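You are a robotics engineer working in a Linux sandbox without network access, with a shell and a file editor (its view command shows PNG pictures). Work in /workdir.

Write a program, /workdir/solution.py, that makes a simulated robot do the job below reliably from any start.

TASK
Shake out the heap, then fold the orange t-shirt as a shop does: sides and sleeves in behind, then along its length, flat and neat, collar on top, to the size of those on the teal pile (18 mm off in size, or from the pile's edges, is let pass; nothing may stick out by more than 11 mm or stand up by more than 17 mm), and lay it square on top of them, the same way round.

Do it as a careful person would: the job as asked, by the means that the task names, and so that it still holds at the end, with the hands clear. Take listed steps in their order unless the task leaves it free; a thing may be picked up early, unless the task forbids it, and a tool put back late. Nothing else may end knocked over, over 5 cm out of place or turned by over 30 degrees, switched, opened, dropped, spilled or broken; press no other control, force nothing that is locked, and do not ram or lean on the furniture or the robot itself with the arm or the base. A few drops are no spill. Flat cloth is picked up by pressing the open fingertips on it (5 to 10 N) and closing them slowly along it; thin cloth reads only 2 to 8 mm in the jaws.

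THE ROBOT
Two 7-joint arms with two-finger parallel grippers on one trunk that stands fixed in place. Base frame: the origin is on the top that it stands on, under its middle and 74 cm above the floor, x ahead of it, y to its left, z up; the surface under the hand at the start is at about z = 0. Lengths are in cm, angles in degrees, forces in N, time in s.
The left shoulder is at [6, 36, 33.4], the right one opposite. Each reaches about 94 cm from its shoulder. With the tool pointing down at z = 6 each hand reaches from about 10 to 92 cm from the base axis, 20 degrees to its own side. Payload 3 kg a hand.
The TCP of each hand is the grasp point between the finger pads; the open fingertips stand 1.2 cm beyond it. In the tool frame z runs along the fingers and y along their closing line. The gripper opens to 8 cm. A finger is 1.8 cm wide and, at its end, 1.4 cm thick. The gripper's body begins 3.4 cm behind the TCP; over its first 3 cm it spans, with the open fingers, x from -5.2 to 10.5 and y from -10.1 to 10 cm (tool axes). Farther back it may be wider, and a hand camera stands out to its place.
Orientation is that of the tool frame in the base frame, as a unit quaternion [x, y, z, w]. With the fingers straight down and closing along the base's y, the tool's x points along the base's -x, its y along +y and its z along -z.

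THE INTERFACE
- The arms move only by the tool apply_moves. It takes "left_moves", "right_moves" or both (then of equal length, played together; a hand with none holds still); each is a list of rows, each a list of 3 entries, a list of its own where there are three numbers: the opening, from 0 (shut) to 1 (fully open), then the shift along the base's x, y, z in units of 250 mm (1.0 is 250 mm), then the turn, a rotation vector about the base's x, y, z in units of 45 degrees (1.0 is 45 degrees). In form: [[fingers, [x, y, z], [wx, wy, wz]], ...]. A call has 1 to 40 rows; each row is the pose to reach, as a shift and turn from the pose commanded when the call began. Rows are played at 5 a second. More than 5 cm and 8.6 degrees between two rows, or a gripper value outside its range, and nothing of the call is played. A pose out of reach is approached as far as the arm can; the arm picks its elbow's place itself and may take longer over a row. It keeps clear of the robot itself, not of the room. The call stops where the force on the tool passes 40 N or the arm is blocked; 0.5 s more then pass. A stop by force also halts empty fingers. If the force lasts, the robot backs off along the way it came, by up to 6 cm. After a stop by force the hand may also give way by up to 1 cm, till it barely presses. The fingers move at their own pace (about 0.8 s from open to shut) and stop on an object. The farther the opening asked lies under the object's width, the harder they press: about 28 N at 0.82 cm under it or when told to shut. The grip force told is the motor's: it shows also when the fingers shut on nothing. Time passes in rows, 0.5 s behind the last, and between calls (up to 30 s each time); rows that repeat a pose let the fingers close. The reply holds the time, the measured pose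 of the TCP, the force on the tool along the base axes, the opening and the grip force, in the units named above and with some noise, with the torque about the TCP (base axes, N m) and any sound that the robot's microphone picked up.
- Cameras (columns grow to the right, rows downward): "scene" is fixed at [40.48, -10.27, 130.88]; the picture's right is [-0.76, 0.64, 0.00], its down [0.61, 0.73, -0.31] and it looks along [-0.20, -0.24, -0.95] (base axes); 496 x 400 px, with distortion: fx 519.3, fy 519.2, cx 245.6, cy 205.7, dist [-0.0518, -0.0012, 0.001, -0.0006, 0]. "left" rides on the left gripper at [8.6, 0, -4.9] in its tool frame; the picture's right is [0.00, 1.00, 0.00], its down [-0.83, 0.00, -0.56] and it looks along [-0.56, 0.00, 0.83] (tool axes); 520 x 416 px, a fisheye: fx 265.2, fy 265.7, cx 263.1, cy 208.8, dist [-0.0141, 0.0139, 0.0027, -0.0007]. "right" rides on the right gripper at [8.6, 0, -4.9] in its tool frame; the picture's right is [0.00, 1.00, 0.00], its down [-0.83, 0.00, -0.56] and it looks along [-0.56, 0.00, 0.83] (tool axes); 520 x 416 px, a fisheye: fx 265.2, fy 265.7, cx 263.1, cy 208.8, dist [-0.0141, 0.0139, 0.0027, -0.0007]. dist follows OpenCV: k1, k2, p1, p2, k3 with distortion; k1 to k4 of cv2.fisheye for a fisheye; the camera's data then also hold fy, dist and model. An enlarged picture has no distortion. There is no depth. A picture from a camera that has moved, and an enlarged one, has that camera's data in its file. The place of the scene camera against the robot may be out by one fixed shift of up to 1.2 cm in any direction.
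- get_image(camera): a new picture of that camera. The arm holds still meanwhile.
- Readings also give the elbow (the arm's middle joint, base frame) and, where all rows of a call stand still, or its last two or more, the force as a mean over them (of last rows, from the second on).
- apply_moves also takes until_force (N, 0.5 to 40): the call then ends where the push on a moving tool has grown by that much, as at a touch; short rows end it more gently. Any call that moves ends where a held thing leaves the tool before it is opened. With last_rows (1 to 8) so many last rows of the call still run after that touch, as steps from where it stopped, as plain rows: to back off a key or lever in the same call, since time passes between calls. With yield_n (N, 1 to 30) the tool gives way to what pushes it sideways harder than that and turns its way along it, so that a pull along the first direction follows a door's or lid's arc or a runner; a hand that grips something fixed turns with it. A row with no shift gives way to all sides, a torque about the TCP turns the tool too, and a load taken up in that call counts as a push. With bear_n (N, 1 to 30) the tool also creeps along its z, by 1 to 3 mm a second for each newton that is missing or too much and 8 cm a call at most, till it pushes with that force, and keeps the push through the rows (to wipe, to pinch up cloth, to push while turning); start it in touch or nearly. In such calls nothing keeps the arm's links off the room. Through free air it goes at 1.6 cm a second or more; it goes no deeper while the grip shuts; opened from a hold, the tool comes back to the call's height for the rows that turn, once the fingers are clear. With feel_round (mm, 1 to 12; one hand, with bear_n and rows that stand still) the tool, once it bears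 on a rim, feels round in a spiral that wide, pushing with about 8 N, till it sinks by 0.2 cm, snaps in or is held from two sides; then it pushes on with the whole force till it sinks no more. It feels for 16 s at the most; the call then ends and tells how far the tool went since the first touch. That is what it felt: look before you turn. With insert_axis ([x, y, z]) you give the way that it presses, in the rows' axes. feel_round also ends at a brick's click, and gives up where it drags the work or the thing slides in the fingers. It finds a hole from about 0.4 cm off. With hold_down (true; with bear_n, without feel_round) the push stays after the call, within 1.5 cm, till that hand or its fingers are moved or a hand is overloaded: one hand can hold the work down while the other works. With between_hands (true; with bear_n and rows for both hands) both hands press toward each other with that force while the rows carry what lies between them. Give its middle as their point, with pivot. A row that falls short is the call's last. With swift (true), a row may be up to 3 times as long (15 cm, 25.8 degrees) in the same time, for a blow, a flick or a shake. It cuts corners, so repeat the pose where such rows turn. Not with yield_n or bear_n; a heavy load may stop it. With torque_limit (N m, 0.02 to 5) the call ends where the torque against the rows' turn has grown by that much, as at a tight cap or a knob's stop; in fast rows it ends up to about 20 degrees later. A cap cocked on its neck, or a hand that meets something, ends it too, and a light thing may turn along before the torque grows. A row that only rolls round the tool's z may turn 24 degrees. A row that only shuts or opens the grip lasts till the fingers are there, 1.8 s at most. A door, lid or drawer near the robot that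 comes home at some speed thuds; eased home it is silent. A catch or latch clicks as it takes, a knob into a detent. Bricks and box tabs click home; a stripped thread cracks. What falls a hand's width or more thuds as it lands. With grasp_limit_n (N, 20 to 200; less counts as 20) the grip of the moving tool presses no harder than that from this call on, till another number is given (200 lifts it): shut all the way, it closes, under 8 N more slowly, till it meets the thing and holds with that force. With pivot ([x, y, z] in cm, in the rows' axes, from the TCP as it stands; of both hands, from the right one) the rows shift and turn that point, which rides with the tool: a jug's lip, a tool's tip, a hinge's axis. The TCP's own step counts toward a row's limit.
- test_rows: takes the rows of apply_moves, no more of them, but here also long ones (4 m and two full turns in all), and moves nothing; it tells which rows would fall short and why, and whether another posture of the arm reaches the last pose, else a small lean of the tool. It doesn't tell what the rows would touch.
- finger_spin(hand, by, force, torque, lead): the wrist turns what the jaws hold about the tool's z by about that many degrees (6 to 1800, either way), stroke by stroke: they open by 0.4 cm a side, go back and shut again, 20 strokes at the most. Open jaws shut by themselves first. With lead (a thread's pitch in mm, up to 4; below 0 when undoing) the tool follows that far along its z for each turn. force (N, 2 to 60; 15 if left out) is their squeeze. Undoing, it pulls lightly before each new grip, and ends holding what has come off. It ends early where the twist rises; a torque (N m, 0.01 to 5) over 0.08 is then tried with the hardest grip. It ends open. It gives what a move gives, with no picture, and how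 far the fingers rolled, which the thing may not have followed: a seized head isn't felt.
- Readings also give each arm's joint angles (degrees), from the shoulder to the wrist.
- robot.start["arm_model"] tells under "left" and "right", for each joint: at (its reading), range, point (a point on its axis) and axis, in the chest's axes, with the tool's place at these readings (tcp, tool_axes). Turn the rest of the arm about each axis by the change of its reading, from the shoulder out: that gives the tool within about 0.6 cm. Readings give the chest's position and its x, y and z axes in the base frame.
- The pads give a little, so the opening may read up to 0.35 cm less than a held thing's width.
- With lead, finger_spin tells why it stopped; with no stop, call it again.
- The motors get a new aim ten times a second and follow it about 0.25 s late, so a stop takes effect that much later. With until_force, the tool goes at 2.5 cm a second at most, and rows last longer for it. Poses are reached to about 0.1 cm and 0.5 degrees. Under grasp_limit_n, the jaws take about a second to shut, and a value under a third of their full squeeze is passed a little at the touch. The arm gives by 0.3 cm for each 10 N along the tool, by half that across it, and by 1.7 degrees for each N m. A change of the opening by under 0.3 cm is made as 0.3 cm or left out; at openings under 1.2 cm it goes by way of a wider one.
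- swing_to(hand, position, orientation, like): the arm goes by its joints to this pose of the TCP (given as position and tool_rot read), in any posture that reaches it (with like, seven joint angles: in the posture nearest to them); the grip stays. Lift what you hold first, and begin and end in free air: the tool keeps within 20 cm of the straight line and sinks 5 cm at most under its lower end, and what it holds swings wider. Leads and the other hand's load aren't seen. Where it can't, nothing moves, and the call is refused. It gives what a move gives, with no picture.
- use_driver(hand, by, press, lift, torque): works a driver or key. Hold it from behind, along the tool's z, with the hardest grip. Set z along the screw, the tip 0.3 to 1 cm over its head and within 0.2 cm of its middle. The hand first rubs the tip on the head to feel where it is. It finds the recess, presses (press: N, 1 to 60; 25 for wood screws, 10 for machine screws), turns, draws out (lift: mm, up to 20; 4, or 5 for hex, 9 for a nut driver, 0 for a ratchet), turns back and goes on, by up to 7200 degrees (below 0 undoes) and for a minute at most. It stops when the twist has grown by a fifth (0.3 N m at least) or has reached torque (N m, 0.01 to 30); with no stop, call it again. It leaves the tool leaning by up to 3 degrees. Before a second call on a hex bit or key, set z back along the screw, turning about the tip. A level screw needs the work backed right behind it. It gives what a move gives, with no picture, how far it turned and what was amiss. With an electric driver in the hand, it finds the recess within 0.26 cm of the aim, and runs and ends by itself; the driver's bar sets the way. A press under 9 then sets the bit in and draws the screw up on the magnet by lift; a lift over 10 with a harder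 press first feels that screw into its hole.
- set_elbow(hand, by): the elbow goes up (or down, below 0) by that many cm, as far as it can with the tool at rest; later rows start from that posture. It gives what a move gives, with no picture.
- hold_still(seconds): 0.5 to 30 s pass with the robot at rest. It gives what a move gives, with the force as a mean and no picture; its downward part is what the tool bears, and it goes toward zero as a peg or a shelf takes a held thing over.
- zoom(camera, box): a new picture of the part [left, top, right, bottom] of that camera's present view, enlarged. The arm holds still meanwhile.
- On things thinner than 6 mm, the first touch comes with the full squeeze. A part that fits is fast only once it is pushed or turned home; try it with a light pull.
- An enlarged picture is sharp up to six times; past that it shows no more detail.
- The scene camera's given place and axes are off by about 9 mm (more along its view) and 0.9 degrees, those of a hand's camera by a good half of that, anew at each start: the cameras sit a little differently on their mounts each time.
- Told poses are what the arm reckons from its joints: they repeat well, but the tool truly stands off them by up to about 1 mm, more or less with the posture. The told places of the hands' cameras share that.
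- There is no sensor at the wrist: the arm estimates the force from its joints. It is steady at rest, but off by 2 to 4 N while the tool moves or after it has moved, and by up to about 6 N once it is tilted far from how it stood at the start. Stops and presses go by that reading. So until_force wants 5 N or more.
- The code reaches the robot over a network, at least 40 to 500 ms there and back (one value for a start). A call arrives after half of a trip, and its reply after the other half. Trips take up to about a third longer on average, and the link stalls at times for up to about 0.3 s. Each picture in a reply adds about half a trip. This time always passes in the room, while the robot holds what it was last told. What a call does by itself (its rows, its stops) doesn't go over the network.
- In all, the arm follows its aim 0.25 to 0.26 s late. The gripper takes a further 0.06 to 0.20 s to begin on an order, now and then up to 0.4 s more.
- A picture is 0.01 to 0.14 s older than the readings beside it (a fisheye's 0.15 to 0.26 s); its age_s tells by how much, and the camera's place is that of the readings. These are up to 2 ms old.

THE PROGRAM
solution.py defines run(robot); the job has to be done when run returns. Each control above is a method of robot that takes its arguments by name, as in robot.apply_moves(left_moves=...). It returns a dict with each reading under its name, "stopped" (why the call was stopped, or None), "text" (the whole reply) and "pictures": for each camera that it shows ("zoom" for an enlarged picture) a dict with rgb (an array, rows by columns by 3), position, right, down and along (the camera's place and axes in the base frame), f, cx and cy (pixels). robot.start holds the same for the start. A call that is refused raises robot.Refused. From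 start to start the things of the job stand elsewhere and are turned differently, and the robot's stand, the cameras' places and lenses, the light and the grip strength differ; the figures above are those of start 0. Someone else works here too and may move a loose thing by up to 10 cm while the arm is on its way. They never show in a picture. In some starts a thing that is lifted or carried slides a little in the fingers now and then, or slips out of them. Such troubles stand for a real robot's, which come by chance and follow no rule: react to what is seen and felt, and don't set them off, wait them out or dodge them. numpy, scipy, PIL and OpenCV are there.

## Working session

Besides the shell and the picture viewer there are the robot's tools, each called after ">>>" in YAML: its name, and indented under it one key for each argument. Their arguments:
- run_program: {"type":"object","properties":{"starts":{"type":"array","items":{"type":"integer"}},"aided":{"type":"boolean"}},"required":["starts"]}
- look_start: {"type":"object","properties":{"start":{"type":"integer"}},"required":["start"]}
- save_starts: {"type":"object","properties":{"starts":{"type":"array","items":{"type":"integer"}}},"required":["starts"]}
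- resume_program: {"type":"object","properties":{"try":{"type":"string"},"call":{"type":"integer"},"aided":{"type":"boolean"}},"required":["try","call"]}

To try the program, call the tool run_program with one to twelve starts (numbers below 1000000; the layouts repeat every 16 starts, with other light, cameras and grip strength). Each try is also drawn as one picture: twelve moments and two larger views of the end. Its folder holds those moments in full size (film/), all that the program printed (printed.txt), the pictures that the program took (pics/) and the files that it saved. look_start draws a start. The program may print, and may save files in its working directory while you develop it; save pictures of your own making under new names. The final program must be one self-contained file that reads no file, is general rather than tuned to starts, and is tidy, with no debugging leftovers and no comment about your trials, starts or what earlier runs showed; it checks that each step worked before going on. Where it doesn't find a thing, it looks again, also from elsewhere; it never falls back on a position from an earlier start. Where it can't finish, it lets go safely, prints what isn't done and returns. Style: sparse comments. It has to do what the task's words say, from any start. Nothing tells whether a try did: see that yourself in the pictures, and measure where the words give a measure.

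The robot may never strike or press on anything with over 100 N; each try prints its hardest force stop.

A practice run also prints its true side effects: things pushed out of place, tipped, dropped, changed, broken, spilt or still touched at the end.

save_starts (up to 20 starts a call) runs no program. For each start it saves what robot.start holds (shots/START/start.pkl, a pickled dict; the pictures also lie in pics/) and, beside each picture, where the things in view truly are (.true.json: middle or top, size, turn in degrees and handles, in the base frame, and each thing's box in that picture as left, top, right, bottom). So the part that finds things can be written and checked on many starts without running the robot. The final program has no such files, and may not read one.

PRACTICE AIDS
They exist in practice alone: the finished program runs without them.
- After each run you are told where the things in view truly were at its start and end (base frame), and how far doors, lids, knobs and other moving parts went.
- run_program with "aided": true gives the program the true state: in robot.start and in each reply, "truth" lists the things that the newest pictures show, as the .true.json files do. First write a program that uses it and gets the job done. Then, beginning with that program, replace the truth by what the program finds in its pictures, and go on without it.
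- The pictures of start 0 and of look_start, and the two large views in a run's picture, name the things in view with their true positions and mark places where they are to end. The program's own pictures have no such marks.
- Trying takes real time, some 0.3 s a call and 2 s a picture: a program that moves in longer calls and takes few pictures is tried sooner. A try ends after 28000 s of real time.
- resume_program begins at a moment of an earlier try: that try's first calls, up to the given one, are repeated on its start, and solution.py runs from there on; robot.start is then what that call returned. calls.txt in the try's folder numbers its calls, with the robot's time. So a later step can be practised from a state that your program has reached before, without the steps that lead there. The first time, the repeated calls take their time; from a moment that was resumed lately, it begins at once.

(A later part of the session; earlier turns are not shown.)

View /workdir/pics/a.png

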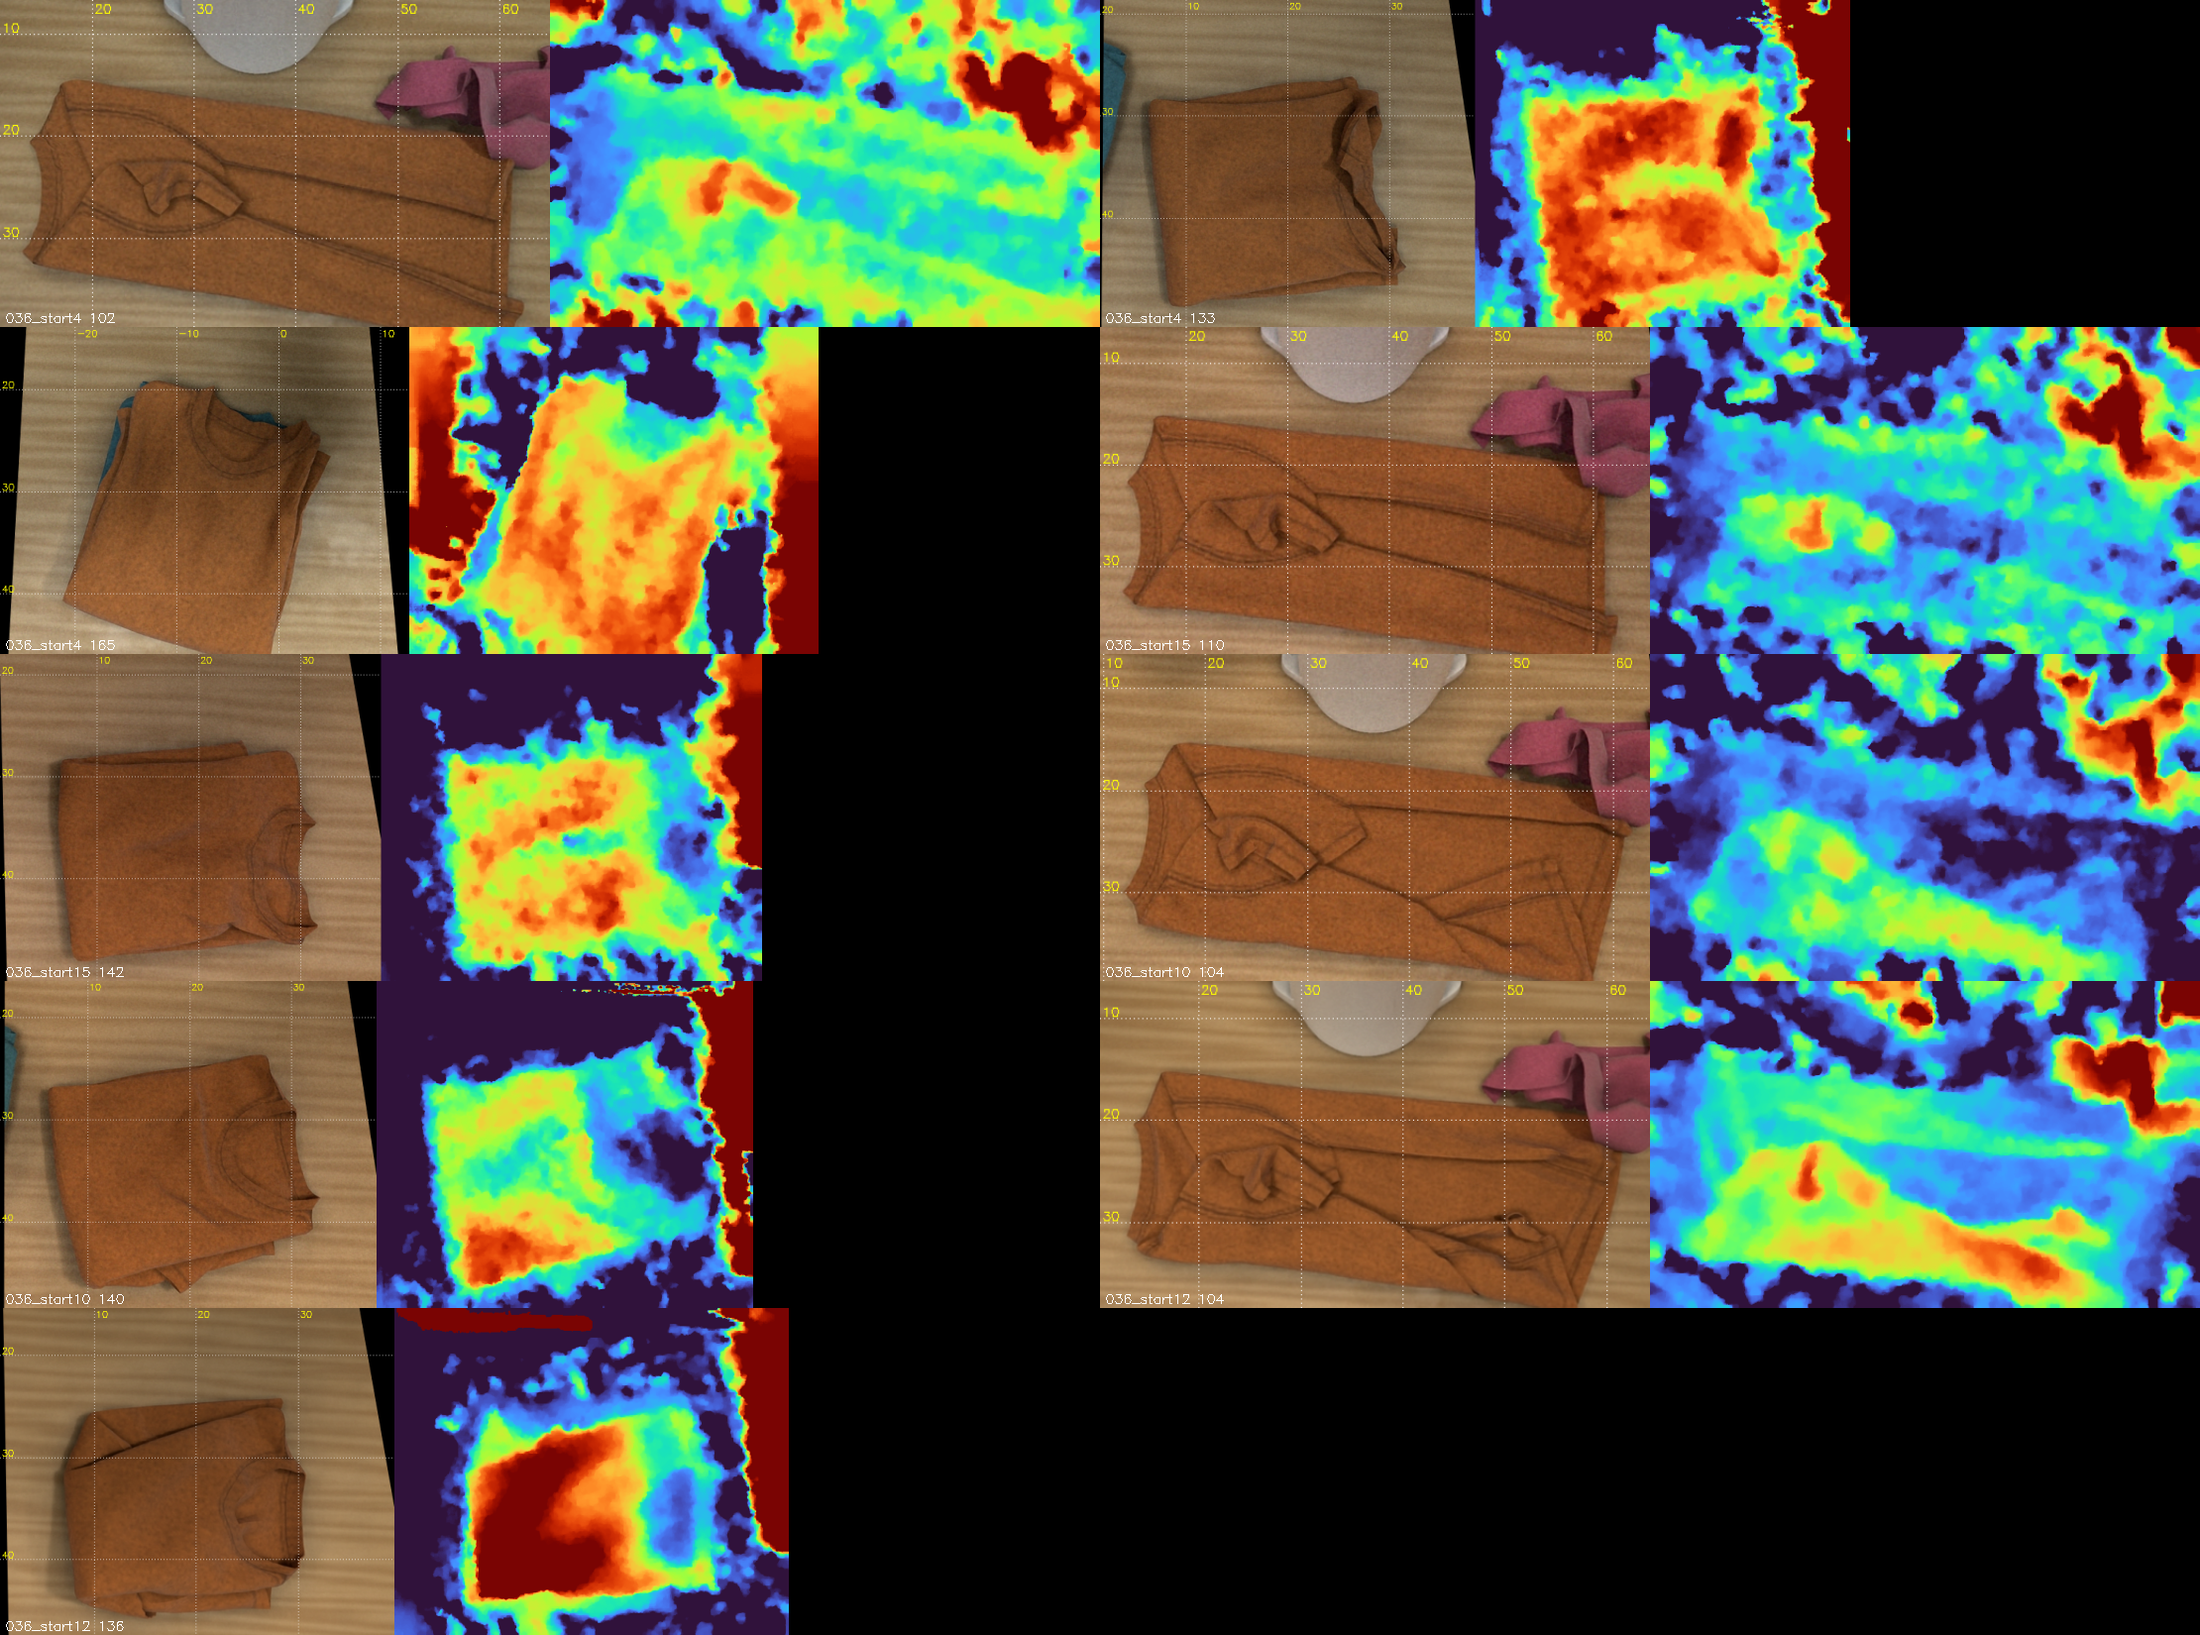

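```bash
cd /workdir; wc -l dev/*.py; cat dev/base.py
```

```text
   217 dev/base.py
    23 dev/common.py
    23 dev/dbg.py
    66 dev/dry.py
    54 dev/end.py
    66 dev/exp1.py
    17 dev/exp2.py
    27 dev/fake.py
    27 dev/fast.py
   685 dev/job.py
   449 dev/job_016.py
   510 dev/job_017.py
   563 dev/job_028.py
   299 dev/job_old.py
    53 dev/kin.py
    15 dev/looks.py
    23 dev/main.py
    14 dev/necks.py
    10 dev/raw.py
    31 dev/relief.py
    22 dev/res.py
   162 dev/shape.py
    14 dev/sheet.py
     7 dev/smoke.py
    15 dev/t1.py
    10 dev/t2.py
     8 dev/t3.py
    15 dev/t4.py
    19 dev/t5.py
    31 dev/t6.py
    12 dev/tmp.py
    33 dev/viz.py
  3520 total
import numpy as np
import cv2
from scipy import ndimage, optimize, stats
from scipy.spatial.transform import Rotation as Rot

HANDS = ("left", "right")
OTHER = {"left": "right", "right": "left"}
SIDE = {"left": 1, "right": -1}
SHOULDER = {"left": np.array([6.0, 36.0, 33.4]), "right": np.array([6.0, -36.0, 33.4])}
DOWN = Rot.from_quat([0, 1, 0, 0])
TIP = 1.24
WRIST_NEAR, WRIST_FAR = 25.0, 69.5
BOX = (-6.0, 66.0, -96.0, 80.0)
RES = 0.2


def unit(v):
    v = np.asarray(v, float)
    return v / max(np.linalg.norm(v), 1e-9)


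def at(xy, z):
    return np.array([xy[0], xy[1], z], float)


def heading(v):
    return np.degrees(np.arctan2(v[1], v[0]))


def tool(yaw=0.0, lean=0.0, roll=0.0):
    """Fingers down, closing across `yaw`; lean swings them toward the camera's side, roll to the left."""
    return Rot.from_euler("ZXY", [yaw, roll, lean], degrees=True) * DOWN


def wrist_gap(hand, pos, rot):
    axis = rot.apply([0, 0, 1])
    v = SHOULDER[hand] - (pos - 20.7 * axis)
    along = np.sum(v * axis, -1)
    return np.hypot(np.sqrt(np.maximum(np.sum(v * v, -1) - along**2, 0)) - 8.8, along)


def eased(hand, pos, rot, near):
    """The least lean toward or away from the shoulder that keeps the wrist in reach."""
    gap = wrist_gap(hand, pos, rot)
    if near <= gap <= WRIST_FAR:
        return rot
    out = pos - SHOULDER[hand]
    axis = unit([out[1], -out[0], 0]) * (1 if gap > WRIST_FAR else -1)
    turns = Rot.from_rotvec(np.arange(0, 80, 0.5)[:, None] * axis, degrees=True) * rot
    gaps = wrist_gap(hand, pos, turns)
    return turns[int(np.argmin(np.maximum(0, np.maximum(gaps - WRIST_FAR, near - gaps))))]


class Arms:
    def __init__(self, robot):
        self.robot = robot
        self.last = robot.start
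        self.pos, self.rot, self.aim = {}, {}, {}
        self.sync()
        self.grip = {h: min(1.0, robot.start[h + "_opening"] / 8) * (robot.start[h + "_grip_force"] < 5) for h in HANDS}

    def sync(self, hands=HANDS):
        for h in hands:
            self.pos[h] = np.array(self.last[h + "_position"], float)
            self.rot[h] = Rot.from_quat(self.last[h + "_tool_rot"])
            t = self.rot[h] * DOWN.inv()
            yaw, roll, lean = t.as_euler("ZXY", degrees=True)
            low = -150 if h == "left" else -60
            self.aim.setdefault(h, np.array([(yaw - low + 90) % 360 + low - 90, lean, roll]))

    def play(self, paths, **kw):
        n = max(len(p) for p in paths.values())
        paths = {h: list(p) + [p[-1]] * (n - len(p)) for h, p in paths.items()}
        for i in range(0, n, 40):
            args = {}
            for h, path in paths.items():
                args[h + "_moves"] = [[float(g), ((p - self.pos[h]) / 25).tolist(),
                                       ((r * self.rot[h].inv()).as_rotvec(degrees=True) / 45).tolist()]
                                      for p, r, g in path[i:i + 40]]
            self.last = self.robot.apply_moves(**args, **kw)
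            for h, path in paths.items():
                p, r, g = path[i:i + 40][-1]
                self.pos[h], self.rot[h], self.grip[h] = np.array(p, float), r, g
            if self.last["stopped"] or "out of reach" in self.last["text"]:
                self.sync(paths)
                say(self.last, "SHORT", True)
                return False
        return True

    def plan(self, ways, step, turn, near):
        """ways: for each hand equally many (position, (yaw, lean), grip); None keeps a value."""
        state = {h: (self.pos[h], self.aim[h], self.grip[h]) for h in ways}
        off = {h: (self.rot[h] * eased(h, self.pos[h], tool(*self.aim[h]), near).inv()).as_rotvec() for h in ways}
        rows = {h: [] for h in ways}
        for k in range(len(next(iter(ways.values())))):
            legs = {}
            for h in ways:
                new = (list(ways[h][k]) + [None] * 3)[:3]
                new = [a if b is None else np.array(b, float) for a, b in zip(state[h], new)]
                new[1] = np.r_[new[1], 0][:3]
                legs[h], state[h] = (state[h], new), new

            def pose(h, t):
                (p0, a0, _), (p1, a1, g) = legs[h]
                p = p0 + (p1 - p0) * t
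                return p, Rot.from_rotvec(off[h] * (1 - t) * (k == 0)) * eased(h, p, tool(*(a0 + (a1 - a0) * t)), near), float(g)

            ts = np.linspace(0, 1, 33)
            cost = np.full(32, 1e-6)
            for h in ways:
                fine = [pose(h, t) for t in ts]
                cost = np.maximum(cost, [max(np.linalg.norm(b[0] - a[0]) / step, np.degrees((b[1] * a[1].inv()).magnitude()) / turn)
                                         for a, b in zip(fine, fine[1:])])
            total = np.r_[0, np.cumsum(cost)]
            n = int(np.ceil(total[-1]))
            for t in np.interp(np.arange(1, n + 1) / n * total[-1], total, ts):
                for h in ways:
                    rows[h].append(pose(h, t))
        return rows, {h: state[h][1] for h in ways}

    def go(self, step=4.5, turn=7.5, near=WRIST_NEAR, **ways):
        rows, aim = self.plan(ways, step, turn, near)
        self.aim.update(aim)
        return self.play(rows, **({"swift": True} if step > 5 or turn > 8.6 else {}))

    def swing(self, hand, pos, aim, like):
        """Go to a pose in free air and arrive there in a given posture."""
        try:
            self.last = self.robot.swing_to(hand=hand, position=[float(v) for v in pos], orientation=tool(*aim).as_quat().tolist(), like=like)
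        except self.robot.Refused:
            log("swing refused", hand)
            return self.go(**{hand: [(pos, aim)]})
        self.aim[hand] = np.r_[aim, 0][:3].astype(float)
        self.sync([hand])
        say(self.last, "swing", True)
        return not self.last["stopped"]

    def pinch(self, hands, force):
        paths = {h: [(self.pos[h], self.rot[h], self.grip[h] * k) for k in (1, 1, 0.5, 0)] for h in hands}
        if not self.play(paths, bear_n=force):
            self.play({h: [(self.pos[h], self.rot[h], 0)] * 2 for h in hands})
        self.sync(hands)


def project(pic, pts):
    d = np.asarray(pts, float) - pic["position"]
    x, y, z = d @ pic["right"], d @ pic["down"], d @ pic["along"]
    k = pic.get("dist")
    if pic.get("model") == "fisheye":
        r = np.hypot(x, y) + 1e-9
        t = np.arctan2(r, z)
        s = t * (1 + k[0] * t**2 + k[1] * t**4 + k[2] * t**6 + k[3] * t**8) / r
        u, v, bad = x * s, y * s, t > 1.05
    else:
        bad = z < 1e-3
        z = np.where(bad, 1, z)
        u, v = x / z, y / z
    return np.where(bad[..., None], -1e4, np.stack([pic["f"] * u + pic["cx"], pic.get("fy", pic["f"]) * v + pic["cy"]], -1))


def plane(box, res, z=0.0):
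    X, Y = np.meshgrid(np.arange(box[0], box[1], res), np.arange(box[2], box[3], res), indexing="ij")
    return np.stack([X, Y, np.full_like(X, z)], -1)


def sample(pic, image, pts):
    uv = project(pic, pts).astype(np.float32)
    return cv2.remap(image, uv[..., 0], uv[..., 1], cv2.INTER_LINEAR)


def ortho(pic, box, res, z=0.0):
    return sample(pic, pic["rgb"], plane(box, res, z))


def hues(pic):
    log = np.log(cv2.GaussianBlur(pic["rgb"].astype(np.float32), (0, 0), 0.8) + 3)
    return np.dstack([log[..., 0] - log[..., 1], log[..., 1] - log[..., 2], log[..., 0]])


def wood_hue(pic):
    h = sample(pic, hues(pic), plane((-5, 50, -85, 70), 0.5)).reshape(-1, 3)
    h = h[(h[:, 2] > 3.5) & (h[:, 1] > 0.12) & (h[:, 0] > -0.1)]
    h = h[h[:, 0] < np.percentile(h[:, 0], 25) + 0.1]
    return np.median(h[:, :2], 0)


def orange(pic, wood):
    h = hues(pic)
    return np.where((h[..., 1] > wood[1] - 0.08) & (h[..., 2] > 2.3), h[..., 0] - wood[0], 0).astype(np.float32)


def biggest(mask):
    lab, n = ndimage.label(mask)
    return lab == 1 + np.argmax(np.bincount(lab.ravel())[1:]) if n else mask


def pad_marks(pic, points):
    """Where the upper inner corners of the two finger pads show, near where they are expected."""
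    red = np.log(pic["rgb"][..., 0] + 8.0)
    rise_v, rise_u = [ndimage.gaussian_filter(red, 1.2, order=o) for o in ((1, 0), (0, 1))]
    top, inner = -ndimage.uniform_filter1d(rise_v, 15, 1), ndimage.uniform_filter1d(rise_u, 13, 0)
    marks = []
    for s, (u, v) in zip((-1, 1), np.round(project(pic, points)).astype(int)):
        V, U = np.mgrid[v - 36:v + 37, u - 36:u + 37]
        edges = np.array([top[V, U + 15 * s], -s * inner[V + 22, U]])
        score = np.sum(np.minimum(edges, 0.12) + 0.2 * edges, 0) - 0.05 * red[V + 14, U + 13 * s]
        marks.append([U.flat[score.argmax()], V.flat[score.argmax()]])
    return np.array(marks, float)


def mount_error(pic, pos, rot, opening):
    """How far the hand's camera sits from its given place, in the tool's axes; None if the pads were not made out."""
    corners = pos + rot.apply([[0.57, s * (opening / 2 - 0.1), 1.19] for s in (-1, 1)])
    marks = pad_marks(pic, corners)
    fit = optimize.least_squares(lambda d: (project(pic, corners - rot.apply(d)) - marks).ravel(), np.zeros(3))
    if np.abs(fit.fun).max() < 2.5 and np.linalg.norm(fit.x) < 3.6:
        return fit.x
```

```bash
cd /workdir; cat dev/shape.py
```

```text
# ---------------------------------------------------------------- the shirt's cut
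# u runs across the shirt from its middle, v down it from the line of the neck points.
HALF_CUT = np.array([[0, 1.3], [3, 1.0], [5.65, 0], [6.8, 1.0], [16, 4.5], [27.3, 11.5], [21.5, 21], [17.4, 19.6], [16.6, 47.4], [0, 47.4]])
CUT = np.vstack([HALF_CUT, HALF_CUT[-2:0:-1] * [-1, 1]])
LENGTH = 47.4
SLEEVE, HEM = HALF_CUT[5], HALF_CUT[8]


def cut_distance():
    grid = np.zeros((1400, 1400), np.uint8)
    cv2.fillPoly(grid, [np.round((CUT[:, ::-1] + [45, 70]) * 10).astype(np.int32)], 1)
    return ((ndimage.distance_transform_edt(1 - grid) - ndimage.distance_transform_edt(grid)) / 10).astype(np.float32)


CUT_DISTANCE = cut_distance()


def across(v):
    return np.array([-v[1], v[0]])


def toward(angle):
    return np.array([np.cos(np.radians(angle)), np.sin(np.radians(angle))])


class Lie:
    """The cut laid on the table, perhaps with one straight fold; the part with the neck stays in place."""

    def __init__(self, q):
        self.q = np.array(q, float)
        self.down = toward(q[2])
        self.side = across(self.down)
        self.axes = np.array([self.side * q[3], self.down * q[3] + self.side * q[4]])
        self.origin = self.q[:2] - np.array([0, LENGTH / 2]) @ self.axes
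        self.fold = (toward(q[5]), q[6] + toward(q[5]) @ self.q[:2]) if len(q) > 5 else None
        self.miss = 1.0

    def depth(self, xy):
        return xy @ self.fold[0] - self.fold[1] if self.fold else np.full(np.shape(xy)[:-1], 99.0)

    def mirror(self, xy):
        return xy - 2 * self.depth(xy)[..., None] * self.fold[0]

    def unfolded(self, uv):
        return self.origin + np.asarray(uv, float) @ self.axes

    def place(self, uv):
        xy = self.unfolded(uv)
        return np.where(self.depth(xy)[..., None] < 0, self.mirror(xy), xy) if self.fold else xy

    def cut(self, xy):
        return (np.asarray(xy, float) - self.origin) @ np.linalg.inv(self.axes)

    def layer(self, xy):
        return ndimage.map_coordinates(CUT_DISTANCE, ((self.cut(xy).reshape(-1, 2) + [70, 45]) * 10).T, order=1, mode="nearest")

    def bare(self, uv):
        """Whether no other part of the shirt lies over or under this point of the cut."""
        return not self.fold or self.layer(self.mirror(self.unfolded(uv)))[0] > 0

    def outside(self, xy):
        if not self.fold:
            return self.layer(xy)
        return np.maximum(np.minimum(self.layer(xy), self.layer(self.mirror(xy))), -self.depth(xy))


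def fit_lie(view, folded, within=True, guesses=()):
    """The lie whose outline best matches the shirt's; `miss` is the share of area that differs."""
    pts = view.xy[view.shirt]
    near = ndimage.distance_transform_edt(~view.shirt) * RES < 14
    known = (view.shirt | view.table) & near & within

    def cells(k):
        keep = known[::k, ::k]
        return view.xy[::k, ::k][keep], view.shirt[::k, ::k][keep].astype(float), (k * RES) ** 2

    def errors(q, grid, soft):
        xy, seen, area = grid
        lie = Lie(q)
        e = (np.clip(0.5 - lie.outside(xy) / soft, 0, 1) - seen) * np.sqrt(area)
        return np.r_[e, (q[3] - 1) * 120, q[4] * 60]

    coarse, fine = cells(10), cells(3)
    mid = pts.mean(0)
    inner = plane((-28, 28, 0, LENGTH), 2.0)[..., :2].reshape(-1, 2)
    inner = inner[Lie([LENGTH / 2, 0, 0, 1, 0]).layer(inner[:, ::-1]) < 0]
    guesses = list(guesses)
    if guesses:
        pass
    elif not folded:
        guesses = [[*(mid + s), a, 1, 0] for a in range(0, 360, 15) for s in ([0, 0], [5, 0])]
    else:
        hull = cv2.approxPolyDP(cv2.convexHull(pts.astype(np.float32)), 1.5, True)[:, 0]
        edges = sorted(zip(hull, np.roll(hull, -1, 0)), key=lambda e: -np.linalg.norm(e[0] - e[1]))
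        for a, b in edges[:3]:
            t = unit(b - a)
            n = across(t) * np.sign(across(t) @ (mid - a))
            for angle in range(0, 360, 12):
                for gap in range(-6, 22, 4):
                    q = np.array([*(a + n * gap), angle, 1, 0, heading(n), -gap])
                    q[:2] += t * ((mid - Lie(q).place(inner).mean(0)) @ t)
                    if Lie(q).depth(Lie(q).origin) > -3:
                        guesses.append(q)
    guesses.sort(key=lambda q: np.sum(errors(q, coarse, 4) ** 2))
    scale = np.array([1, 1, 3, 0.03, 0.03, 3, 1])[:len(guesses[0])]

    def refine(q, grid, soft):
        q = np.array(q, float)
        r = optimize.least_squares(lambda d: errors(q + (d - 1) * scale, grid, soft), np.ones(len(q)), diff_step=0.03, max_nfev=25)
        return r.cost, q + (r.x - 1) * scale

    _, q = min((refine(q, coarse, 4) for q in guesses[:12]), key=lambda r: r[0])
    lie = Lie(refine(q, fine, 1.2)[1])
    lie.miss = np.mean((lie.outside(fine[0]) < 0) != (fine[1] > 0)) / np.mean(fine[1])
    return lie


class View:
    """Pictures laid onto a level plane and sorted into shirt, pile, table and unknown."""

    def __init__(self, shots, z=0.4):
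        P = plane(BOX, RES, z)
        self.xy = P[..., :2]
        best = np.full(P.shape[:2], np.inf)
        hue = np.zeros(P.shape, np.float32)
        for pic, wood in shots:
            h = sample(pic, hues(pic), P)
            far = np.linalg.norm(P - pic["position"], axis=2) ** 2 / pic["position"][2] / pic["f"]
            h[..., :2] -= wood
            use = (sample(pic, np.ones(pic["rgb"].shape[:2], np.float32), P) > 0.999) & (h[..., 2] > 2.3)
            far = np.where((h[..., 1] < -0.13) & (h[..., 0] > -0.3), far * 100, far)
            use &= far < best
            hue[use], best[use] = h[use], far[use]
        seen = np.isfinite(best)
        warm = seen & (hue[..., 1] > -0.1)
        self.shirt = ndimage.binary_fill_holes(biggest(ndimage.binary_opening(warm & (hue[..., 0] > 0.15), iterations=2)))
        self.table = warm & (np.abs(hue[..., 0]) < 0.15) & ~self.shirt
        self.pile = ndimage.binary_fill_holes(biggest(ndimage.binary_opening(seen & (hue[..., 0] < -0.3), iterations=2)))


def neckline(pic, neck, down, z):
    """How well the deep seam of a front collar shows below about this middle of the neck, from 0 to 1; only one half of it is looked at."""
    res = 0.08
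    U, V = np.mgrid[-9.4:3.4:res, -1.2:11:res]
    u = np.linspace(-6.2, 0, 90)
    best = 0
    for turn in range(-12, 13, 4):
        d = toward(heading(down) + turn)
        xy = neck + U[..., None] * across(d) + V[..., None] * d
        grey = ndimage.gaussian_filter(np.log(sample(pic, pic["rgb"], np.dstack([xy, np.full_like(U, z)])).sum(2) + 10.0), 1.6)
        for bend in (0.75, 0.87, 1, 1.12):
            arc = np.round(np.c_[u + 6.2, 5.7 - 6.1 * bend * np.abs(u / 6.8) ** 2.2] / res).astype(int)
            parts = []
            for part in np.split(arc, 6):
                mean = np.mean([grey[i:i + 80, j:j + 80] for i, j in part], 0)
                step = np.round(across(unit(part[-1] - part[0])) * 6).astype(int)
                beside = np.minimum(np.roll(mean, step, (0, 1)), np.roll(mean, -step, (0, 1)))
                parts.append(ndimage.maximum_filter(beside - mean, 3)[8:-8, 8:-8])
            best = max(best, np.minimum(np.array(parts) / 0.06, 1).mean(0).max())
    return best
```

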